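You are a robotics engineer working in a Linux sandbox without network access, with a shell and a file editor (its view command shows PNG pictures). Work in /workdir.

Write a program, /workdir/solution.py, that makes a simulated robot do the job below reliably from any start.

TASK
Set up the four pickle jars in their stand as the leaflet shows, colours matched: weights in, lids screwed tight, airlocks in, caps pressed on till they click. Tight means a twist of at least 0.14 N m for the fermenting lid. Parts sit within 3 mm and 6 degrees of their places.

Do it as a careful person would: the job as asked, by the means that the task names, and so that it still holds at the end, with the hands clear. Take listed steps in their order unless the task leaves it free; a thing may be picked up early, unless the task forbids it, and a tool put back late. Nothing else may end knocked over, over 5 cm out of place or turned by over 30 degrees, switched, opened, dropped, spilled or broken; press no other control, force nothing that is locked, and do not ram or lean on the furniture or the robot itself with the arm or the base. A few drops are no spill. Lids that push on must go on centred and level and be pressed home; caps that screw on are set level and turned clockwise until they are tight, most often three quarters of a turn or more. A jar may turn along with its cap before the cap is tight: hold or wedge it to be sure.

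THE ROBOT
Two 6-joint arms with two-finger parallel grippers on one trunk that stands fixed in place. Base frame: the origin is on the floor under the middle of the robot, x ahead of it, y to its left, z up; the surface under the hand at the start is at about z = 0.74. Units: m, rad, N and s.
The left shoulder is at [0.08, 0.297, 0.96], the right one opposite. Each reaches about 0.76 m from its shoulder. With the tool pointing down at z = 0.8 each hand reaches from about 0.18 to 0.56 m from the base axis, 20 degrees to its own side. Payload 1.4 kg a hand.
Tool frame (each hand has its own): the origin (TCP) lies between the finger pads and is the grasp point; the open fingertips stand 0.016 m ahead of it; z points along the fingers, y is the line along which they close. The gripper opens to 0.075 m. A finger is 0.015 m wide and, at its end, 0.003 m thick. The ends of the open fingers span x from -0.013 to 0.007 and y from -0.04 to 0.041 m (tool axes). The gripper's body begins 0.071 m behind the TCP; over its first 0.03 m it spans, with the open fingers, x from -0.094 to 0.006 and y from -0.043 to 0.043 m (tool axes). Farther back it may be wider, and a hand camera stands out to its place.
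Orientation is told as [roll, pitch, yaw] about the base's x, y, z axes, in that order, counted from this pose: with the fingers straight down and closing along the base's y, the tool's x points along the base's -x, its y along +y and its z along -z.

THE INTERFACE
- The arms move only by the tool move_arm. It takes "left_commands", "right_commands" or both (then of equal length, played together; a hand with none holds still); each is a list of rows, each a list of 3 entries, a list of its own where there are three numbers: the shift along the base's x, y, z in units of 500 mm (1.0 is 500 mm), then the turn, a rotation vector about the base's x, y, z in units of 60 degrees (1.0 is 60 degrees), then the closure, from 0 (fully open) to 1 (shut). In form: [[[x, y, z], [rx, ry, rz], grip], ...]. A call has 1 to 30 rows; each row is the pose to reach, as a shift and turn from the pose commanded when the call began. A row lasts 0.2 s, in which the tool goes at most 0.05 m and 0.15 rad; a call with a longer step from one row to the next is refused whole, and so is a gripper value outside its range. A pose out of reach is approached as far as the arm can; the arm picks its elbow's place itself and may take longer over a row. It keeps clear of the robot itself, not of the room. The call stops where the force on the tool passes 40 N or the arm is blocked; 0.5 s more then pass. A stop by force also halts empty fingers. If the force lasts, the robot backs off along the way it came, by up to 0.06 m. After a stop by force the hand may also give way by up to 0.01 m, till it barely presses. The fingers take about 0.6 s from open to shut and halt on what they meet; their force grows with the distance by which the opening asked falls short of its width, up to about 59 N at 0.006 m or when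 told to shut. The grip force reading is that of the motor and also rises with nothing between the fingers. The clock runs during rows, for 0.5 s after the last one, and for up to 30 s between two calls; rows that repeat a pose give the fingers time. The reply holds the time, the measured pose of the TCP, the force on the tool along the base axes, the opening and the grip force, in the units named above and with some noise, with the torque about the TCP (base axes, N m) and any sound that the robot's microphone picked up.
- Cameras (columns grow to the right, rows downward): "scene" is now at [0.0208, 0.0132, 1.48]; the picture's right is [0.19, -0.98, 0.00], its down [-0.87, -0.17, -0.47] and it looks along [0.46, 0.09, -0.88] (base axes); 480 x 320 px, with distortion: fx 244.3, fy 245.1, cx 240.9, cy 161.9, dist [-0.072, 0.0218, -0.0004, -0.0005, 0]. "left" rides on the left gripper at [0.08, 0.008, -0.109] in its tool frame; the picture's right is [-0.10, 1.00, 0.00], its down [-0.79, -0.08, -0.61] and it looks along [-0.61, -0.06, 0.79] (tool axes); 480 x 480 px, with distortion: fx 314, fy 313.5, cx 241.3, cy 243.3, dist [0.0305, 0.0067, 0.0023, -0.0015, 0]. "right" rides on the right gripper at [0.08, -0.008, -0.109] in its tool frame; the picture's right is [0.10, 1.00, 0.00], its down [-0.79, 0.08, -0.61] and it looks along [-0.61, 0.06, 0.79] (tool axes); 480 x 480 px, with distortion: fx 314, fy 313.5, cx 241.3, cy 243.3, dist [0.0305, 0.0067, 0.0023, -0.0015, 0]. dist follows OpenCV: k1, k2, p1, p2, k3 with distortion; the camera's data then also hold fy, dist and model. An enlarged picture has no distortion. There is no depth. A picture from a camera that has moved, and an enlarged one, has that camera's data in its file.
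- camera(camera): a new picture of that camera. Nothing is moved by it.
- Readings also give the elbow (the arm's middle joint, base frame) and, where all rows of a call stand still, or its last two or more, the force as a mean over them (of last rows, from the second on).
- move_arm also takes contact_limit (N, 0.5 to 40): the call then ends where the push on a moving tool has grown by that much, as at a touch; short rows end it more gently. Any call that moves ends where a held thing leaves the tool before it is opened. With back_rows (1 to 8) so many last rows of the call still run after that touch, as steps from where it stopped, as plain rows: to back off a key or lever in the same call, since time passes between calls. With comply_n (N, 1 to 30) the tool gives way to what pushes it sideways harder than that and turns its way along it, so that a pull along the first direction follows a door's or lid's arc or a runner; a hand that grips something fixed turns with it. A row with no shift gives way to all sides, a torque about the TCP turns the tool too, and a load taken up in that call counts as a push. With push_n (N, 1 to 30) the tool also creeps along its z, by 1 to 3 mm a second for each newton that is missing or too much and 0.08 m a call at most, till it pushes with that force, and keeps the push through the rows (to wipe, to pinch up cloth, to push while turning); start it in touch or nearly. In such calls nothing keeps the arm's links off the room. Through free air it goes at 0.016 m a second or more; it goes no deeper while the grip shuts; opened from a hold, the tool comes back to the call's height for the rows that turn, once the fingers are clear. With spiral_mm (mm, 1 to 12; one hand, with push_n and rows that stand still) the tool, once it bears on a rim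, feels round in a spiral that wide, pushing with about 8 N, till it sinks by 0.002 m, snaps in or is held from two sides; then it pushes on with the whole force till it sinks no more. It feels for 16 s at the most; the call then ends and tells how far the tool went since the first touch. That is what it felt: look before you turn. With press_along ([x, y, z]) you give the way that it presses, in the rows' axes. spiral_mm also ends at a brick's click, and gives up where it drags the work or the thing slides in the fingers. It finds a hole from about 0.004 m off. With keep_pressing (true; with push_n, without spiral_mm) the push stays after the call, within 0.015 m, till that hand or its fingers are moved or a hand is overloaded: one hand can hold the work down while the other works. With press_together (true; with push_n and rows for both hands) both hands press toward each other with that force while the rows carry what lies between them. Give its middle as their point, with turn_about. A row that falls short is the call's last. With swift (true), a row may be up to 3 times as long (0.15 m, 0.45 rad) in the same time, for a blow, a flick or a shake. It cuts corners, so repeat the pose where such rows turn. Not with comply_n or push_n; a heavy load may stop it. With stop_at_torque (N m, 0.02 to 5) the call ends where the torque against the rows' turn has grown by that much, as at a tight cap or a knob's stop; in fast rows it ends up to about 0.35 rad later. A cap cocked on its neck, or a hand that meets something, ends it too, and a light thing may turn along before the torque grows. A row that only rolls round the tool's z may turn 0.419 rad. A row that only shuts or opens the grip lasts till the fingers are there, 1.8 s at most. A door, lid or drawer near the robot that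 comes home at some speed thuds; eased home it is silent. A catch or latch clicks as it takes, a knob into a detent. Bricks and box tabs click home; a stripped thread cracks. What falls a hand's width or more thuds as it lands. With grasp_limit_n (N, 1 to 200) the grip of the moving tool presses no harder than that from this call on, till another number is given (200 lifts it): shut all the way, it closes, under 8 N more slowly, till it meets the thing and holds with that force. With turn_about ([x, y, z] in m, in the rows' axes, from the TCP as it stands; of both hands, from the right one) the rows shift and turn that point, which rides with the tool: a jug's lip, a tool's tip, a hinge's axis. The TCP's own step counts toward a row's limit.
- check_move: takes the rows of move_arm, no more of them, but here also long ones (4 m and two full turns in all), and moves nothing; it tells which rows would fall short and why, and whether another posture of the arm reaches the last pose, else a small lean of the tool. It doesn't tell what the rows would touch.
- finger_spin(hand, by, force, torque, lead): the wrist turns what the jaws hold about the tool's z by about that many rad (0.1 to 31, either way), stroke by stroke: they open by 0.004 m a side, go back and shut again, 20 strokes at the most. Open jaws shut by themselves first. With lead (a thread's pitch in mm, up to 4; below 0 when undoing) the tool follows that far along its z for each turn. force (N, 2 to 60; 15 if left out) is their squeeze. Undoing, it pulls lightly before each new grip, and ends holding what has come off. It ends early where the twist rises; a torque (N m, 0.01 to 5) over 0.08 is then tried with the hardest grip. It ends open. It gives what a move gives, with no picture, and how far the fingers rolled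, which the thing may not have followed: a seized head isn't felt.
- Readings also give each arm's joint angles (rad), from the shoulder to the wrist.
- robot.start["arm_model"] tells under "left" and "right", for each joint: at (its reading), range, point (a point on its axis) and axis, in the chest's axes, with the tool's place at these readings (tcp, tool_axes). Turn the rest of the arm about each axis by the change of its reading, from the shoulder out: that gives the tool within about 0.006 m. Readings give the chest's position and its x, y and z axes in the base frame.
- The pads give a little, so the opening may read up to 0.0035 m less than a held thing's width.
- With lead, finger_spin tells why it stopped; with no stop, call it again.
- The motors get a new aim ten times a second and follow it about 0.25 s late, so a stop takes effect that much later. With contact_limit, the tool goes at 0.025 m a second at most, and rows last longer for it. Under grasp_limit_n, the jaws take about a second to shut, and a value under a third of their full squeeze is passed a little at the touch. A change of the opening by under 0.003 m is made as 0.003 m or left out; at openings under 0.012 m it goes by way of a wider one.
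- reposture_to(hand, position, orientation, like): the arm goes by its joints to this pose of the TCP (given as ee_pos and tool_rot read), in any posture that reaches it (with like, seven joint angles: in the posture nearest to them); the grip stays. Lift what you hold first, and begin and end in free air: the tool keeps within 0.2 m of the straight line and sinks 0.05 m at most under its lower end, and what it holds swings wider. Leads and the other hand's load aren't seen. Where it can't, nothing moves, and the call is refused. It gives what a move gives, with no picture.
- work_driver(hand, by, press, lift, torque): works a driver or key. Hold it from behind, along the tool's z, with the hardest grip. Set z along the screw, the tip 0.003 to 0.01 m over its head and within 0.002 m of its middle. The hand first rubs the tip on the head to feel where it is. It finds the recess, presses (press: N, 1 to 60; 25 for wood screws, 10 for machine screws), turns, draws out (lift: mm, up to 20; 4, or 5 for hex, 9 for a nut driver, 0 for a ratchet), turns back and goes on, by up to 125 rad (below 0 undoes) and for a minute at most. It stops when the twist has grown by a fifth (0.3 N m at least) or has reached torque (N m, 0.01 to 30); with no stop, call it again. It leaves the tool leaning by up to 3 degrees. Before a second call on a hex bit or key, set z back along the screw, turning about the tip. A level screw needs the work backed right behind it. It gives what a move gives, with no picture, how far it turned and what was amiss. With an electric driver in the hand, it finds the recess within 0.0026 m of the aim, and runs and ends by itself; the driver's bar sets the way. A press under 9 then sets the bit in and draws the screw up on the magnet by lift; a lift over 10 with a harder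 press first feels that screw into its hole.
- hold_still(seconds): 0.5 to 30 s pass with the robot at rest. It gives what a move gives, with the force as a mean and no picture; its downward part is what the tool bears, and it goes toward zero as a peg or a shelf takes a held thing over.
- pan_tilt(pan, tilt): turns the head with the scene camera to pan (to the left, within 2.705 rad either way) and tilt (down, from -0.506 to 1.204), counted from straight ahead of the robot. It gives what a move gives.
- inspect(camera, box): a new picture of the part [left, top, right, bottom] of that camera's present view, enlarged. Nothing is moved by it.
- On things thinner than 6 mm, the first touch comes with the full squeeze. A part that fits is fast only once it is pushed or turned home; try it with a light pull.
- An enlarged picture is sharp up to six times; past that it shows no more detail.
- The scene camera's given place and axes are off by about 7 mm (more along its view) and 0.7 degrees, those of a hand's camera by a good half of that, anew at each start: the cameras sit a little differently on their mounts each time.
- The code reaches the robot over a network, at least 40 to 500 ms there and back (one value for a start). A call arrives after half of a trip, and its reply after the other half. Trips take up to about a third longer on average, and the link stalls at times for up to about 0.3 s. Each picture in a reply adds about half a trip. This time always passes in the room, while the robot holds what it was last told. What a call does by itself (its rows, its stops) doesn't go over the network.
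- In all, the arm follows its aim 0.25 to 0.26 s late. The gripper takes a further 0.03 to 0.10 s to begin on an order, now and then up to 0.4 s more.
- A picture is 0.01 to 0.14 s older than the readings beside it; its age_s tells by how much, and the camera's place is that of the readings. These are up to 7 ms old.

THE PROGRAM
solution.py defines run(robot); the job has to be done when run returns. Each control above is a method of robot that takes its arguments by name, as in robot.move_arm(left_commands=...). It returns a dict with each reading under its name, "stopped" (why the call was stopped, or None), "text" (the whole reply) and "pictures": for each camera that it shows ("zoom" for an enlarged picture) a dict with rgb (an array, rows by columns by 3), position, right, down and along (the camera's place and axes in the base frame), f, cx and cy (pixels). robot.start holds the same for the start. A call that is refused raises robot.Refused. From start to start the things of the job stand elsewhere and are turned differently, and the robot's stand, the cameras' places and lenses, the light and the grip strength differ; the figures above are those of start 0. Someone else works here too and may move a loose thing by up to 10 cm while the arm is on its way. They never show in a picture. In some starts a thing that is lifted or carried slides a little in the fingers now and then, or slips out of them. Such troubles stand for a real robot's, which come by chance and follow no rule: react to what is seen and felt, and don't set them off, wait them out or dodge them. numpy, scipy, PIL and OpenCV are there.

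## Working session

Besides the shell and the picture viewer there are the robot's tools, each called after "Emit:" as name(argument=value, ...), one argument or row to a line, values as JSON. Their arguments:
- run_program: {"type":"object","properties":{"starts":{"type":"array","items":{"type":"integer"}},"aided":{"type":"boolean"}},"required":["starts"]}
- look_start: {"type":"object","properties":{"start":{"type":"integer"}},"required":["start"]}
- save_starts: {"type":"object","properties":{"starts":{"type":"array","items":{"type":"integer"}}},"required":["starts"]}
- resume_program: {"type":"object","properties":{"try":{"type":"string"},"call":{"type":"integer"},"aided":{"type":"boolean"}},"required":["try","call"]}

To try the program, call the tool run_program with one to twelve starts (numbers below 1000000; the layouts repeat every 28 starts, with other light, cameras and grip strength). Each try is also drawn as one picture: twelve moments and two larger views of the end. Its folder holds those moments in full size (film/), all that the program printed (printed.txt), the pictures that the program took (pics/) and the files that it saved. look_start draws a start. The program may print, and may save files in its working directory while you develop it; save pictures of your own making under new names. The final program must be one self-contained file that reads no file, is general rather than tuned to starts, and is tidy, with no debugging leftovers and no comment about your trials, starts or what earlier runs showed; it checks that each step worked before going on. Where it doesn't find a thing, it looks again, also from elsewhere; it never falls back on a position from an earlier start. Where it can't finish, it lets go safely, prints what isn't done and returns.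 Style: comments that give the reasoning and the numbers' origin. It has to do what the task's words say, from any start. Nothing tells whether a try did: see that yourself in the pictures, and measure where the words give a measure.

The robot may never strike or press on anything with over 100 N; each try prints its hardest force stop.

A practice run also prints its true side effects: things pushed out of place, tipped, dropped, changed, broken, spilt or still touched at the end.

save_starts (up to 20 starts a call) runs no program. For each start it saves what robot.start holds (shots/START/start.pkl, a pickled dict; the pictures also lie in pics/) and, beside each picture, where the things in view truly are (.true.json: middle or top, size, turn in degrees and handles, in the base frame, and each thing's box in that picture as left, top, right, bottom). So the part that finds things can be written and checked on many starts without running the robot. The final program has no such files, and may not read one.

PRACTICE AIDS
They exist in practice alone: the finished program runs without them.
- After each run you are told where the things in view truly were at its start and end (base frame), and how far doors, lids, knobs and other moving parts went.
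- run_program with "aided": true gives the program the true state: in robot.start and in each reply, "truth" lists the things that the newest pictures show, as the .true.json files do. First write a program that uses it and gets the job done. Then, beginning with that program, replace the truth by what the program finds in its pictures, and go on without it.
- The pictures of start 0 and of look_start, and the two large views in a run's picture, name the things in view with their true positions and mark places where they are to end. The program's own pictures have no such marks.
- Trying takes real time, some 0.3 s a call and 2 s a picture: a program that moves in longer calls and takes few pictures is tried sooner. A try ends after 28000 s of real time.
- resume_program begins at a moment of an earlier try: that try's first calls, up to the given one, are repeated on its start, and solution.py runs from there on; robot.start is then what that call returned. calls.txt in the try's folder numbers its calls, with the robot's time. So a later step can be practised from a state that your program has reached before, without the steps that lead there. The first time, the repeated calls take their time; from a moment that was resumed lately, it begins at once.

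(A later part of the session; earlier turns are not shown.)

```bash
cd /workdir; cat src/h_plan.py
```

```text
# ------------------------------------------------------------------------------------------------
# Planning: which hand takes a thing and how, by way of which free places, and along which path.
# ------------------------------------------------------------------------------------------------

# height: of the grip on the thing; depth: from the fingertip back to the grip; width: what is
# gripped; opening: of the fingers round it; force: of the grip (N); load: the thing's weight (N).
Hold = collections.namedtuple("Hold", "height depth width opening force load tilts")
HOLD = {"jar": Hold(0.070, 0.016, 0.056, 0.075, 45, 2.4, range(10, 71, 10)),
        "weight": Hold(0.0185, 0.007, 0.014, 0.032, 20, 0.3, range(10, 56, 5)),
        "lid": Hold(0.0105, 0.008, 0.060, 0.075, 30, 0.1, range(10, 56, 5)),
        "airlock": Hold(0.060, 0.012, 0.030, 0.048, 12, 0.1, range(10, 76, 5)),
        "cap": Hold(0.0095, 0.007, 0.036, 0.052, 15, 0.0, range(10, 56, 5))}
PRESS = Hold(HEIGHT["cap"], 0.0, 0.0, 0.0, 0, 0.0, range(10, 56, 5))  # shut fingertips on a cap's top
# With the fingers' very ends, and higher up, a hand reaches 15 mm farther: height and depth of such a grip.
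STRETCH = {"jar": (0.072, 0.012), "weight": (0.0195, 0.004), "lid": (0.012, 0.004), "airlock": (0.068, 0.005), "cap": (0.0105, 0.004)}
HEADINGS = sorted(np.arange(-105, 106, 15) * DEG, key=abs)  # of the lean, from straight away from the shoulder
NEAR, WIDE = 0.004, 0.015  # m kept from other things: at a grasp, and on the way
STACK_TOP = {"jar": 0.105, "weight": 0.105, "lid": 0.108, "airlock": 0.18, "cap": 0.185}  # in the stand, over the table
LIFT = 0.03  # a thing is first lifted this far, and looked at
REGRASP = 3.0  # the cost of setting a thing down on the way, against that of awkward poses
# The robot itself, with the margin that it keeps: the plate, and the arms' feet on it.
TRUNK = [Block((0.08, 0), 0, (0.095, 0.43), 0.87)] + [Block(yaw_axis(hand), 0, (0, 0), 1.0, 0.07) for hand in SIDE]


class Room:
    """All that a hand must keep clear of, but for the things that it is working on."""

    def __init__(self, world, without=(), extra=()):
        table = world.table
        corners = table.middle + (lattice((-1, 1), (-1, 1), [0])[:, :2] * table.half) @ about(2, table.heading)[:2, :2].T
        walls = [Block((0.5, np.sort(corners[:, 1])[1] - 1.025), 0, (2, 1), 3.0),
                 Block((np.sort(corners[:, 0])[2] + 1.0, 0), 0, (1, 2), 3.0)]
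        self.blocks = [block_of(thing) for thing in world.known() if thing.holder is None and thing not in without]
        self.blocks += [*filter(None, (world.leaflet, world.rack)), *TRUNK, *walls, *extra]
        self.middle, self.half, self.top, self.radius, heading = (
            np.array([getattr(block, name) for block in self.blocks]) for name in ("middle", "half", "top", "radius", "heading"))
        self.cos, self.sin = np.cos(heading), np.sin(heading)

    def distances(self, points):
        x, y = points[:, :1] - self.middle[:, 0], points[:, 1:2] - self.middle[:, 1]
        u, v = np.abs(x * self.cos + y * self.sin) - self.half[:, 0], np.abs(y * self.cos - x * self.sin) - self.half[:, 1]
        flat = np.hypot(np.maximum(u, 0), np.maximum(v, 0)) + np.minimum(np.maximum(u, v), 0) - self.radius
        over = points[:, 2:] - self.top
        return (np.hypot(np.maximum(flat, 0), np.maximum(over, 0)) + np.minimum(np.maximum(flat, over), 0)).min(1)

    def clearance(self, arm, tool, width, load=np.zeros((0, 3)), slack=0.0):
        """How far the hand, and the points of its load, stay from all else; -1 if out of reach."""
        posture = arm.posture_for(tool, slack)
        if posture is None:
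            return -1.0
        links = np.vstack([arm.base(posture.points[2:5]), tool([-0.044, 0, -0.12])])
        bulk = tool(np.vstack([BODY, CAMERA, BRACKET]))
        distances = self.distances(np.vstack([links, bulk, tool(np.vstack([fingers(round(width, 3)), load]))]))
        return min(distances[:4].min() - LINK_RADIUS, distances[4:].min(), bulk[:, 2].min() - TABLE_Z)


@functools.lru_cache(None)
def fingers(width):
    return np.vstack([finger_points(width, side) for side in (1, -1)])


class Grasp:
    """A hand's hold on a round thing. The fingers close square to its axis and lean from it by tilt."""

    def __init__(self, arm, kind, tilt, hold):
        self.arm, self.kind, self.tilt, self.hold = arm, kind, tilt, hold
        self.firm = hold in (HOLD[kind], PRESS)
        self.point = np.array([0.004, 0, 0.016]) + self.hold.depth * np.array([-0.3, 0, -0.95])  # up the finger's middle

    def __repr__(self):
        return f"{self.arm.hand} {self.tilt / DEG:.0f}"

    def tool(self, pose, heading):
        R = (pose.R if is_lying(pose) else EYE) @ leaning(heading, self.tilt)
        return Pose(pose(UP * self.hold.height) - R @ self.point, R)

    def rise(self, pose):
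        """How far above the grasp the fingertips pass over the thing, with 12 mm to spare."""
        top = RADIUS[self.kind] if is_lying(pose) else HEIGHT[self.kind] - self.hold.height
        return top + self.hold.depth + 0.012

    def best(self, room, pose):
        """The cost and the tool's pose of the best way to have this hold on a thing at pose."""
        offset = pose.p - yaw_axis(self.arm.hand)
        away = np.arctan2(offset[1], offset[0])
        best = np.inf, None
        for turn in [0.0] if is_lying(pose) else HEADINGS:
            heading = np.pi * (self.tilt < 0) if is_lying(pose) else away + turn
            tool = self.tool(pose, heading)
            # Least awkward: the wrist right over the grip (at 10 degrees), and little sway in it.
            cost = ((np.arccos(-tool.z[2]) - 10 * DEG) / (50 * DEG)) ** 2 + (turn / (70 * DEG)) ** 2 + 2 * (not self.firm)
            if cost > best[0]:
                break
            gap = min(room.clearance(self.arm, tool, self.hold.opening), 0.03)
            if gap > NEAR and room.clearance(self.arm, tool.moved(UP * self.rise(pose)), self.hold.opening) > NEAR:
                cost += (0.007 / gap) ** 2 + (0.3 / (self.arm.posture_for(tool, 0.0).q[2] - 0.2)) ** 2
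                best = min(best, (cost, tool), key=lambda each: each[0])
        return best

    def sweep(self, room, pose):
        """The widest run of headings, the anticlockwise end first, through which this hold can turn a thing."""
        offset = pose.p - yaw_axis(self.arm.hand)
        headings = np.arctan2(offset[1], offset[0]) + np.arange(90, -91, -5) * DEG
        free = [room.clearance(self.arm, tool, self.hold.opening, slack=-0.1) > 0.008
                and self.arm.posture_for(tool.moved(UP * (self.rise(pose) + 0.01)), 0.0) is not None
                for tool in (self.tool(pose, heading) for heading in headings)]
        runs = [[heading for heading, _ in run] for ok, run in itertools.groupby(zip(headings, free), lambda each: each[1]) if ok]
        return max(runs, key=len, default=[])


def polar(arm, tool):
    """A tool's pose as distance, bearing and height about the arm's yaw axis, and three angles."""
    offset = tool.p - yaw_axis(arm.hand)
    bearing = np.arctan2(offset[1], offset[0])
    angles = Rotation.from_matrix(about(2, -bearing) @ tool.R @ TOOL_DOWN).as_euler("ZXY")
    return np.r_[norm(offset[:2]), bearing, tool.p[2], angles]


def from_polar(arm, values):
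    out, bearing, height, heading, roll, pitch = values
    return Pose(yaw_axis(arm.hand) * [1, 1, 0] + about(2, bearing) @ [out, 0, height],
                about(2, bearing + heading) @ about(0, roll) @ about(1, pitch) @ TOOL_DOWN)


def find_path(room, arm, start, goal, width, load):
    """Tool poses, a row each: up, round the yaw axis (which keeps a load upright) and down. Or None."""
    def steps(a, b, pace):
        return max(norm(np.r_[b[0] - a[0], (b[1] - a[1]) * max(a[0], b[0]), b[2] - a[2]]) / pace,
                   norm(b[3:] - a[3:] + [b[1] - a[1], 0, 0]) / (3 * pace))

    def clear(a, b, least):
        count = int(steps(a, b, 0.012)) + 2
        return all(room.clearance(arm, from_polar(arm, a + part * (b - a)), width, load, 0.055) > least
                   for part in np.linspace(0, 1, count)[:0:-1])

    def exits(tool, height):
        """Where the tool can rise to. Far out it has to draw in, or to lean more, to get higher."""
        end, least = polar(arm, tool), min(WIDE, max(room.clearance(arm, tool, width, load, 0.055), 0.0) - 0.003)
        overs = (np.r_[max(end[0] - pull, min(end[0], 0.25)), end[1], max(end[2], height), end[3:5], end[5] - lean * DEG]
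                 for lean in (0, 10, 20) for pull in (0, 0.015, 0.04, 0.1, 0.2))
        return list(itertools.islice((over for over in overs if clear(end, over, least)), 3))

    for height in min(start.p[2], goal.p[2]) + np.arange(0.01, 0.33, 0.03):
        for over in itertools.product(exits(start, height), exits(goal, height)):
            if clear(*over, WIDE - 0.0031):
                corners = [polar(arm, start), *over, polar(arm, goal)]
                return [from_polar(arm, a + part * (b - a)) for a, b in zip(corners, corners[1:]) if steps(a, b, 1) > 1e-4
                        for part in eased(steps(a, b, 0.03))]
    return None


# One carry: the tool's pose at each end, where the thing is to be then, and whether that is its place.
Leg = collections.namedtuple("Leg", "cost grasp pick put pose final")


class Planner:
    def __init__(self, world):
        self.world = world
        self.tried = []  # things and grasps since the last step that went well
        self.vetted = {}  # where each thing lay when it was found to stay within reach

    def distrust(self, thing, grasp):
        return sum(other is thing and used.arm is grasp.arm and abs(used.tilt - grasp.tilt) < 8 * DEG for other, used in self.tried)

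    def grasps(self, kind, on_side=False, hold=None):
        """A thing on its side is gripped across its axis, so the lean from that axis takes other values."""
        usual = hold or HOLD[kind]
        tilts = set(usual.tilts) | (set(range(-135, 136, 15)) - {0, 15, -15} if on_side else set())
        holds = [(tilt, usual) for tilt in sorted(tilts)]
        if hold is None:
            holds += [(tilt, usual._replace(height=STRETCH[kind][0], depth=STRETCH[kind][1])) for tilt in usual.tilts[-2:]]
        return [Grasp(arm, kind, tilt * DEG, each) for arm in self.world.arms.values() for tilt, each in holds]

    def choices(self, grasps, room, pose):
        found = {grasp: grasp.best(room, pose) for grasp in grasps}
        return {grasp: each for grasp, each in found.items() if each[1] is not None}

    def starts(self, thing, grasps):
        """The ways to take a thing, or the one in which it is held."""
        if thing.holder:
            held = thing.holder.grasp
            return {grasp: (0.0, thing.holder.tool) for grasp in grasps
                    if (grasp.arm, grasp.tilt, grasp.hold) == (held.arm, held.tilt, held.hold)}
        found = self.choices(grasps, Room(self.world, [thing]), thing.pose)
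        return {grasp: (cost + 0.5 * self.distrust(thing, grasp), tool) for grasp, (cost, tool) in found.items()}

    def cheapest(self, thing, legs):
        """The cheapest of these legs for which there is a way, or None."""
        room = Room(self.world, [thing])
        for leg in sorted(legs, key=lambda leg: leg.cost)[:8]:
            load = (leg.pick.inv() @ thing.pose)(envelope(thing.kind))
            start = leg.pick if thing.holder else leg.pick.moved(UP * LIFT)
            if find_path(room, leg.grasp.arm, start, leg.put.moved(UP * 0.045), leg.grasp.hold.width, load) is not None:
                return leg
        return None

    def later_room(self, thing):
        """The room when this thing's turn comes: the earlier kinds are off the table and in the stand."""
        kinds, world = list(STACK_TOP), self.world
        gone = [other for kind in kinds[:kinds.index(thing.kind) + 1] for other in world.known(kind)]
        stacks = [Block(world.stand.pose([x, 0, 0]), 0, (0, 0), TABLE_Z + top, RADIUS[kind])
                  for x in POCKET_X.values() for kind, top in list(STACK_TOP.items())[:kinds.index(thing.kind) + 1]]
        return Room(world, gone, stacks)

    def hemmed_in(self, kind):
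        """Things of later kinds that could not be taken any more from behind the filled stand."""
        kinds = list(STACK_TOP)
        for thing in (thing for later in kinds[kinds.index(kind) + 1:] for thing in self.world.known(later)):
            if thing.seat is None and norm(self.vetted.get(thing, 0) - thing.pose.p) > 0.01:
                if self.choices(self.grasps(thing.kind, is_lying(thing.pose)), self.later_room(thing), thing.pose):
                    self.vetted[thing] = thing.pose.p
                else:
                    yield thing

    def in_the_way(self, thing, grasps):
        """Loose neighbours without which a thing could be taken."""
        return [other for other in self.world.known()[1:] if other is not thing and other.seat is None
                and norm(other.middle - thing.middle) < 0.2 and self.choices(grasps, Room(self.world, [thing, other]), thing.pose)]

    def aside(self, thing):
        """A carry to a free place from which the thing can be taken in its turn."""
        grasps, room, later = self.grasps(thing.kind, is_lying(thing.pose)), Room(self.world, [thing]), self.later_room(thing)
        starts, legs = self.starts(thing, grasps), []
        for pose in self.free_places(thing, room) if starts else []:
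            rest = min((cost for cost, _ in self.choices(grasps, later, pose).values()), default=None)
            if rest is not None and (thing.holder or norm(pose.p - thing.pose.p) > 0.06):
                legs += [Leg(starts[grasp][0] + cost + rest, grasp, starts[grasp][1], tool, pose, False)
                         for grasp, (cost, tool) in self.choices(starts, room, pose).items()]
        return self.cheapest(thing, legs)

    def free_places(self, thing, room):
        """Poses on bare table, well apart, the roomiest and handiest first."""
        points = lattice(np.arange(0.26, 0.66, 0.015), np.arange(-0.45, 0.46, 0.015), [TABLE_Z])
        size = HEIGHT[thing.kind] / 2 if is_lying(thing.pose) else RADIUS[thing.kind]
        gaps = np.minimum(room.distances(points), -self.world.table.outside(points)) - size
        merit = np.minimum(gaps, 0.06) - 0.1 * np.linalg.norm(points[:, :2] - (0.36, 0), axis=1)
        places = []
        for point in points[[i for i in np.argsort(-merit) if gaps[i] > 0.018]]:
            if len(places) < 14 and all(norm(point - other) > 0.055 for other in places):
                places.append(point)
        poses = [Pose(point) for point in places]
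        if is_lying(thing.pose):
            poses += [lying(point, heading, thing.kind) for point in places[:6] for heading in np.arange(0, 360, 45) * DEG]
        return poses

    def direct(self, starts, ends, goal):
        return [Leg(starts[grasp][0] + cost, grasp, starts[grasp][1], tool, goal, True)
                for grasp, (cost, tool) in ends.items() if grasp in starts]

    def indirect(self, thing, grasps, starts, ends):
        """First legs of the ways that set the thing down once or twice."""
        room = Room(self.world, [thing])
        places = [(pose, self.choices(grasps, room, pose)) for pose in self.free_places(thing, room)]
        onward = {grasp: cost for grasp, (cost, _) in ends.items()}  # with this grasp, what is left to pay
        legs = []
        for _ in range(2):
            later = dict(onward)
            for pose, holds in places:
                rest = REGRASP + min((cost + onward.get(grasp, np.inf) for grasp, (cost, _) in holds.items()), default=np.inf)
                for grasp, (cost, tool) in holds.items():
                    later[grasp] = min(later.get(grasp, np.inf), cost + rest)
                    if grasp in starts and rest < np.inf:
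                        legs.append(Leg(starts[grasp][0] + cost + rest, grasp, starts[grasp][1], tool, pose, False))
            if legs:
                break
            onward = later
        return legs
```

```bash
cd /workdir; cat src/i_job.py
```

```text
# ------------------------------------------------------------------------------------------------
# The job.
# ------------------------------------------------------------------------------------------------

# In the leaflet's order. on: what a thing sits on; height: of its foot over that one's; depth: how far below
# the rim that is; loose: how much higher it is let go, or stands until it is home; play: sideways, as a sigma.
Seat = collections.namedtuple("Seat", "on height depth loose play")
SEAT = {"jar": Seat("stand", 0.0105, 0.0155, 0.0, 0.0006), "weight": Seat("jar", 0.069, 0.026, 0.002, 0.0012),
        "lid": Seat("jar", 0.081, 0.014, 0.005, 0.0005), "airlock": Seat("lid", 0.015, 0.011, 0.003, 0.0005),
        "cap": Seat("airlock", 0.0635, 0.0105, 0.002, 0.0005)}
ASIDE = 0.001 * np.array([[0, 0, 0], [0, 0, 0], [1, 0, 0], [-0.5, 0.9, 0], [-0.5, -0.9, 0]])  # where else to try a seat
# The lid needs 0.14 N m. The wrist's friction adds up to 0.09 to the reading, so that is what means nothing.
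FREE_TORQUE, TIGHT_TORQUE = 0.11, 0.24
PATIENCE = 8  # mishaps that one step of the leaflet may have
CRUISE = TABLE_Z + HEIGHT["jar"] + 0.03  # an empty hand passes over whatever may have been moved into its way

# Views of the table: distance, inward bearing and height of the tool, its turn and its lean (degrees).
TOUR = ((0.30, 40, 0.97, 0, 3), (0.38, 45, 0.95, -30, 15), (0.33, 5, 0.96, 30, 0), (0.25, -10, 0.94, 0, -3),
        (0.36, -30, 0.95, 10, 5), (0.44, 10, 0.94, 0, 25))


def parked(arm):
    """High, and drawn back to its own side, an arm hides nothing from the head."""
    return from_polar(arm, [0.26, (-25 if arm.hand == "right" else 40) * DEG, 1.16, 0, 0, -45 * DEG])


class Job:
    def __init__(self, robot):
        self.robot, self.world = robot, World(robot, Arm)
        self.planner = Planner(self.world)
        self.doubted = None  # the thing that is being worked on
        self.wary = True  # whether a neighbour that seems to be gone is a reason to look round

    # Looking round.

    def travel(self, arm, goal):
        held = arm.held
        load = held.local(envelope(held.kind)) if held else np.zeros((0, 3))
        width = max(arm.width, (1 - arm.closure) * FULL_WIDTH)
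        path = find_path(Room(self.world), arm, arm.tool, goal, width, load)
        if path is None:
            raise NoWay(f"the {arm.hand} arm finds no free way")
        if path:
            arm.follow(path)

    def park(self, arms):
        for arm in arms:
            if norm(arm.tool.p - parked(arm).p) > 0.05:
                self.travel(arm, parked(arm))

    def begin(self):
        world = self.world
        self.park(world.arms.values())
        world.read(self.robot.pan_tilt(pan=0.0, tilt=0.95))
        world.head = Head(world.belief, self.robot.camera(camera="scene")["pictures"]["scene"])
        picture = world.panorama()
        world.map_room(picture)
        world.find_stand(picture)
        world.measure(picture, world.head, world.stand)
        world.search([picture])
        world.find_rack(picture)
        world.observe(picture, world.head)
        self.tour(picture)

    def tour(self, panorama):
        """Views from many postures show what the head can't see, and how each arm differs from its readings."""
        world, pictures = self.world, [panorama]
        for arm in world.arms.values():
            side, first = SIDE[arm.hand], len(pictures)
            for out, bearing, height, turn, tilt in TOUR:
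                try:
                    self.travel(arm, from_polar(arm, [out, side * bearing * DEG, height, side * turn * DEG, 0, -tilt * DEG]))
                except NoWay:
                    continue
                pictures.append(world.through_hand(arm))
                if len(pictures) <= first + 3:
                    world.align(pictures[-1], arm)
                world.observe(pictures[-1], arm, most=12)
            self.park([arm])
        world.review(pictures)
        world.search(pictures)
        trace("missing", [str(thing) for thing in world.things if thing.local is None])

    def survey(self):
        """With both arms out of the way, check all that is known and look for what is not."""
        world = self.world
        self.park(world.arms.values())
        picture = world.panorama()
        if not world.measure(picture, world.head, world.stand):
            world.find_stand(picture)
        verdicts, lost = world.observe(picture, world.head), []
        for thing in sorted(world.known()[1:], key=lambda thing: list(SEAT).index(thing.kind)):
            verdict = verdicts.get(thing)
            if not thing.holder and (verdict is False or thing.parent in lost or (thing is self.doubted and not verdict)):
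                lost.append(thing)
        trace("LOST", [(str(thing), thing.pose.p, verdicts.get(thing)) for thing in lost])
        seats = {thing: (thing.local, thing.parent, thing.seat, thing.fast) for thing in lost if thing.seat}
        for thing in lost:
            thing.forget()
        world.search([picture])
        for thing, state in seats.items():  # what was in its place is only given up if it shows elsewhere
            if thing.local is None and (state[1].seat or state[1] is world.stand):
                thing.local, thing.parent, thing.seat, thing.fast = state
        world.observe(picture, world.head)
        if len(world.known()) < len(world.things) and not any(arm.held for arm in world.arms.values()):
            self.tour(picture)
        self.wary, self.doubted = bool(lost), None
        trace("missing", [str(thing) for thing in world.things if thing.local is None])

    def look(self, arm, things, zoom=None):
        """Measure these things, and others near, with the hand's camera and the head's. Verdicts by thing."""
        world = self.world
        verdicts = world.observe(world.through_hand(arm), arm, things, most=7)
        if zoom:
            picture = world.through_head(things[-1].middle, zoom)
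            for thing, verdict in world.observe(picture, world.head, things, most=6).items():
                if verdict or verdicts.get(thing) is None:
                    verdicts[thing] = verdict
        check(things)
        return verdicts

    # Choosing what to do next.

    def done(self, kind, colour):
        thing = self.world.seated(kind, colour)
        return thing is not None and (thing.fast or kind not in ("lid", "cap"))

    def seat_pose(self, kind, colour):
        seat = SEAT[kind]
        return Pose(self.world.seated(seat.on, colour).pose([POCKET_X[colour] * (kind == "jar"), 0, seat.height]))

    def standoff(self, thing, colour):
        return thing.pose.p - self.seat_pose(thing.kind, colour).p

    def open_places(self, kind):
        """The colours at which all that comes before this kind is done, and this one is not."""
        earlier = list(SEAT)[:list(SEAT).index(kind)]
        return [colour for colour in COLOURS if all(self.done(each, colour) for each in earlier) and not self.done(kind, colour)]

    def moves(self, kind):
        """What could be moved next, the best first: the thing, the colour of its place, and the leg or None."""
        world, planner = self.world, self.planner
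        held = [arm.held for arm in world.arms.values() if arm.held]
        for thing in [] if held else planner.hemmed_in(kind):
            yield thing, None, planner.aside(thing)
        loose = [thing for thing in held or world.known() if thing.kind == kind and thing.seat is None]
        grasps = planner.grasps(kind, any(is_lying(thing.pose) for thing in loose))
        starts = {thing: planner.starts(thing, grasps) for thing in loose}
        goals = {colour: self.seat_pose(kind, colour) for colour in self.open_places(kind)}
        firm = [grasp for grasp in grasps if grasp.firm]
        ends = {colour: planner.choices(firm, Room(world, world.stack(colour)), goal) for colour, goal in goals.items()}
        pairs = [(thing, colour) for thing in loose for colour in goals if thing.colour in (None, colour)]
        legs = {(thing, colour): planner.direct(starts[thing], ends[colour], goals[colour]) for thing, colour in pairs}
        direct = [pair for pair in pairs if legs[pair]]

        def urgency(pair):  # first serve what has the fewest other partners
            return min(sum(other[i] is pair[i] for other in direct) for i in (0, 1)), min(leg.cost for leg in legs[pair])

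        for thing, colour in sorted(direct, key=urgency):
            yield thing, colour, planner.cheapest(thing, legs[thing, colour])
        for thing, colour in pairs:
            if starts[thing]:
                yield thing, colour, planner.cheapest(thing, planner.indirect(thing, grasps, starts[thing], ends[colour]))
        for other in held or [other for thing in loose for other in planner.in_the_way(thing, grasps)]:
            yield other, None, planner.aside(other)

    # Taking and letting go.

    def approach(self, thing, grasp, tool):
        """Bring the open fingers round a thing, as tool is to it now; it may be moved meanwhile."""
        arm, planned, rise = grasp.arm, thing.pose, grasp.rise(thing.pose)
        self.park(other for other in self.world.arms.values() if other is not arm)
        arm.closure = 1 - grasp.hold.opening / FULL_WIDTH

        def at(height):
            if is_lying(planned):
                return (thing.pose @ planned.inv() @ tool).moved(UP * height)
            return tool.moved(thing.pose.p - planned.p + UP * height)

        high = next((height for height in np.linspace(max(rise, CRUISE - tool.p[2]), rise, 6)
                     if arm.posture_for(at(height), 0.0) is not None), rise)
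        self.travel(arm, at(high))
        for other, verdict in self.confirm(arm, thing, 3).items():
            if verdict is False and self.wary and other.seat is None and norm(other.middle - thing.middle) < 0.2:
                raise Mishap(f"the {other} is not where it was")
        if high > rise + 0.03:
            arm.glide(at(rise), 0.02)
            self.confirm(arm, thing)
        arm.glide(at(rise))
        arm.glide(at(0.0))
        self.confirm(arm, thing)
        arm.settle(Pose(), at(0.0), 0.0015)

    def confirm(self, arm, thing, zoom=None):
        verdicts = self.look(arm, [thing], zoom)
        if not verdicts.get(thing) and not zoom:
            verdicts = self.look(arm, [thing], 5)
        if not verdicts.get(thing):
            raise Mishap(f"the {thing} is not where it should be")
        return verdicts

    def take(self, thing, grasp):
        arm, hold = grasp.arm, grasp.hold
        arm.grip(hold.force)
        if abs(arm.width - hold.width) > 0.005:
            raise Mishap(f"the grip on the {thing} is {arm.width * 1000:.0f} mm wide")
        local = arm.tool.inv() @ thing.pose  # the pads centre it, and set its axis square to their travel
        local = Pose(local.p, rot(swing(local.z, local.z * [1, 0, 1])) @ local.R)
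        local.p[1] = 0.0
        axes = both(arm.tool.R)
        doubt = axes @ np.diag(np.square([0.001, 0.0003, 0.001, 0.4 * DEG, DEG, 0.4 * DEG])) @ axes.T
        thing.put(arm.tool @ local, doubt, arm)
        arm.held, arm.grasp, arm.load, arm.point = thing, grasp, hold.load, local(UP * HEIGHT[thing.kind] / 2)

    def release(self, arm):
        """Let go of the held thing, which is in its seat or on the table."""
        thing, pose = arm.held, arm.held.pose
        arm.load = 0.0
        arm.press(0.0)
        arm.open_to(HOLD[thing.kind].width + (0.008 if thing.kind == "weight" else 0.02))
        arm.held = None
        if thing.seat:
            self.assume_seated(thing)
        else:
            pose = lying(thing.middle, np.arctan2(*pose.z[1::-1]), thing.kind) if is_lying(pose) else Pose(np.r_[pose.p[:2], TABLE_Z])
            thing.leave(pose, sliding(thing.kind, pose, 0.002))

    def assume_seated(self, thing):
        seat = SEAT[thing.kind]
        unsure = seat.loose * (thing.kind in ("lid", "cap"))  # pictures have to tell how far down these are
        thing.put(self.seat_pose(thing.kind, thing.seat).moved(UP * unsure / 2), spread(seat.play, 0.0004 + unsure / 2, (0.3 + 300 * unsure) * DEG),
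                  self.world.seated(seat.on, thing.seat))

    def withdraw(self, thing, grasp):
        """Lift the hand off a thing, and see that it has stayed."""
        grasp.arm.shift(UP * (grasp.rise(thing.pose) + 0.01))
        if thing.seat and thing.kind in ("jar", "weight"):
            if self.look(grasp.arm, [thing], 6).get(thing) is False:
                raise Mishap(f"the {thing} has not stayed in its place")
        else:
            self.confirm(grasp.arm, thing, 6)
        trace("REP seated", thing, thing.seat and (self.standoff(thing, thing.seat) * 1e3).round(1), round(np.arccos(min(1.0, thing.local.z[2])) / DEG, 1))

    def tool_for(self, thing, pose, like):
        """The tool's pose, turned as little as can be from like, that gives the held thing this pose."""
        R = rot(swing(like.R @ thing.local.z, pose.z)) @ like.R
        return Pose(pose.p - R @ thing.local.p, R)

    def set_down(self, thing, leg):
        arm = thing.holder
        self.travel(arm, self.tool_for(thing, leg.pose, leg.put).moved(UP * 0.03))
        self.confirm(arm, thing, 3)
        arm.glide(self.tool_for(thing, leg.pose, leg.put), 0.006, free=False)
        arm.press(2.0)

    # Fitting.

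    def sight(self, thing, colour, zoom):
        """Measure the held thing against what it goes into."""
        below, stand = self.world.seated(SEAT[thing.kind].on, colour), self.world.stand
        verdicts = self.look(thing.holder, list(dict.fromkeys([stand, below, thing])), zoom)
        if not verdicts.get(thing):
            raise Mishap(f"the {thing} is not seen in the hand")
        if not verdicts.get(below) and not verdicts.get(stand):
            raise Mishap(f"the {below} is not where it was")

    def insert(self, thing, colour, leg):
        """Lower the held thing into its seat. If it stays on the rim, lift it, measure anew and try again."""
        arm, seat = thing.holder, SEAT[thing.kind]

        def over(gap):
            return self.tool_for(thing, self.seat_pose(thing.kind, colour), leg.put).moved(UP * gap)

        self.travel(arm, over(seat.depth + 0.03))
        self.sight(thing, colour, 4)
        for aside in ASIDE:
            arm.glide(over(seat.depth + 0.008))
            self.sight(thing, colour, 6)
            arm.settle(thing.local, (over(seat.depth + 0.003) @ thing.local).moved(aside), 0.0005)
            check([thing])
            arm.glide(over(seat.loose).moved(aside), 0.004, free=False)
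            trace("REP down", thing, (self.standoff(thing, colour) * 1e3).round(1))
            if thing.kind != "weight":
                arm.sink(4.0)
            trace("REP sunk", thing, (self.standoff(thing, colour) * 1e3).round(1))
            if self.standoff(thing, colour)[2] < (seat.depth + seat.loose) / 2:
                thing.seat = colour
                return
            arm.press(0.0)
        raise Mishap(f"the {thing} does not go in")

    def centre(self, weight):
        """The jar leaves a weight 3 mm of play, so it is let go in the very middle."""
        arm = weight.holder
        arm.settle(weight.local, Pose(self.seat_pose("weight", weight.seat)(UP * SEAT["weight"].loose), weight.pose.R), 0.0005, 0.0015)
        trace("REP centred", (self.standoff(weight, weight.seat) * 1e3).round(1))

    def twist(self, arm, axis, angle, push):
        """Turn the tool clockwise about an upright axis, while its push down grows to so many newtons."""
        level = arm.tool
        if arm.held:
            pose = arm.held.pose
            level = level.turned_about(pose.p, swing(pose.z, UP)).moved((axis - pose.p) * [1, 1, 0])
        count = int(np.ceil(max(abs(angle) / (4.5 * DEG), abs(push - arm.push) / 3 + 2)))
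        pushes = np.minimum(push, arm.push + 3.0 * np.arange(1, count + 1))
        arm.follow([level.turned_about(axis, -UP * angle * (i + 1) / count) for i in range(count)], push=pushes, free=False)

    def click(self, cap):
        """Press a cap home with the shut fingertips. A still arm that pushes so hard would count as blocked,
        so the hand turns to and fro a little."""
        found = self.planner.choices(self.planner.grasps("cap", hold=PRESS), Room(self.world, self.world.stack(cap.seat)), cap.pose)
        if not found:
            raise NoWay("no hand has room to press the cap")
        grasp = min(found, key=lambda grasp: found[grasp][0] + 0.5 * self.planner.distrust(cap, grasp))
        arm = grasp.arm
        trace("PLAN click", grasp)
        self.planner.tried.append((cap, grasp))
        self.approach(cap, grasp, found[grasp][1].moved(UP * 0.006))
        arm.point, arm.sounds = grasp.point, ""
        arm.shift(-UP * 0.006, free=False)
        arm.sink(5.0)
        for i, push in enumerate((10.0, 14.0, 18.0, 22.0, 26.0, 29.0)):
            self.twist(arm, cap.pose.p, (-1) ** i * 12 * DEG, push)
            trace("REP click", push, ((arm.tool(grasp.point) - cap.pose(UP * HEIGHT["cap"])) * 1e3).round(1), arm.force, arm.sounds)
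            cap.fast = "snap" in arm.sounds or "click" in arm.sounds
            if cap.fast:
                break
        arm.press(0.0)
        self.assume_seated(cap)
        self.withdraw(cap, grasp)
        if not cap.fast:
            raise Mishap("the cap has not clicked")

    def screw(self, lid):
        """Turn the lid, stroke by stroke. The jar would turn along, so at the end it is wedged into its
        pocket by a push on the lid: each newton holds about 0.011 N m."""
        jar, room = self.world.seated("jar", lid.seat), Room(self.world, self.world.stack(lid.seat))
        sweeps = {grasp: grasp.sweep(room, Pose(lid.pose.p)) for grasp in self.planner.grasps("lid", hold=HOLD["lid"])}
        grasp = max(sweeps, key=lambda grasp: min(len(sweeps[grasp]), 26) - grasp.tilt / (2 * DEG)
                    - 100 * (len(sweeps[grasp]) < 6) - 10 * self.planner.distrust(lid, grasp))
        arm, headings = grasp.arm, sweeps[grasp]
        trace("PLAN screw", grasp, len(headings))
        if len(headings) < 6:
            raise NoWay(f"no hand has room to turn the {lid}")
        self.planner.tried.append((lid, grasp))
        self.approach(lid, grasp, grasp.tool(Pose(lid.pose.p), headings[0]))
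        turned, torques = 0.0, []
        while turned < 6 * np.pi:
            self.take(lid, grasp)
            arm.press(6.0)
            left = headings[0] - headings[-1]
            while left > 12 * DEG and not lid.fast:
                snug = sum(torque > FREE_TORQUE for torque in torques)
                angle = min(left, (20 if snug else 45) * DEG)
                self.twist(arm, jar.pose.p, angle, min(28.0, 19.0 + 1.5 * snug) if snug or turned > 4 * np.pi else 10.0)
                left, turned = left - angle, turned + angle
                torques.append(arm.torque[2])
                trace("REP turn", round(turned / DEG), arm.push, arm.torque[2], (self.standoff(lid, lid.seat) * 1e3).round(1))
                lid.fast = min(torques[-2:]) > TIGHT_TORQUE and len(torques) > 1
            self.release(arm)
            if lid.fast:
                self.assume_seated(jar)
                return self.withdraw(lid, grasp)
            arm.follow([grasp.tool(Pose(lid.pose.p), heading) for heading in headings[::-1]])
            self.confirm(arm, lid)
            arm.settle(Pose(), grasp.tool(Pose(lid.pose.p), headings[0]), 0.002)
        raise Mishap(f"the {lid} does not get tight")

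    def step(self, kind):
        """One carry, or the finishing of a thing that is loosely in its place."""
        for colour in self.open_places(kind):
            self.doubted = self.world.seated(kind, colour)
            if self.doubted:
                return self.screw(self.doubted) if kind == "lid" else self.click(self.doubted)
        thing, colour, leg = next((move for move in self.moves(kind) if move[2]), (None,) * 3)
        if leg is None:
            raise NoWay(f"no {kind} is found that can be brought to its place")
        trace("PLAN", thing, thing.pose.p, colour, leg.grasp, leg.grasp.firm, round(leg.cost, 2), leg.final)
        arm, self.doubted = leg.grasp.arm, thing
        self.planner.tried.append((thing, leg.grasp))
        if not arm.held:
            self.approach(thing, leg.grasp, leg.pick)
            self.take(thing, leg.grasp)
            arm.shift(UP * LIFT)
            self.confirm(arm, thing)
        if leg.final:
            arm.sounds = ""
            self.insert(thing, colour, leg)
            if kind == "weight":
                self.centre(thing)
            elif kind == "airlock":
                arm.sink(9.0)
            thing.fast = kind == "cap" and "snap" in arm.sounds
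        else:
            self.set_down(thing, leg)
        self.release(arm)
        self.withdraw(thing, leg.grasp)

    def get_clear(self):
        """After a mishap: let go of what is seated or badly held, and lift the hands."""
        for arm in self.world.arms.values():
            thing = arm.held
            if thing and thing.seat:
                self.release(arm)
            elif thing and abs(arm.width - HOLD[thing.kind].width) > 0.005:
                arm.held, arm.load = None, 0.0
                thing.forget()
            if not arm.held and arm.closure == 1 and arm.width > 0.003:
                arm.open_to(arm.width + 0.012)  # only a little, since the fingers may be within a jar
            top = max([CRUISE] + [block_of(other).top + 0.03 for other in self.world.known()
                                  if other.holder is None and block_of(other).outside(arm.tool.p) < 0.02])
            if arm.tool.p[2] < top:
                arm.shift(UP * (top - arm.tool.p[2]), free=arm.aim_known)
            arm.find_aim()

    def stage(self, kind):
        mishaps, troubled = 0, False
        while self.open_places(kind) and mishaps <= PATIENCE:
            try:
                if troubled:
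                    self.get_clear()
                    self.survey()
                    troubled = False
                self.step(kind)
                self.planner.tried.clear()
                self.wary, self.doubted = True, None
            except Mishap as mishap:
                trace("MISHAP", mishap)
                print(f"{mishap}; looking again")
                mishaps, troubled = mishaps + (2 if isinstance(mishap, NoWay) else 1), True
            snapshot(self)


def run(robot):
    job = Job(robot)
    job.begin()
    snapshot(job)
    for kind in SEAT:
        job.stage(kind)
    job.get_clear()
    job.survey()
    print("not done:", [f"{colour} {kind}" for kind in SEAT for colour in COLOURS if not job.done(kind, colour)])
```

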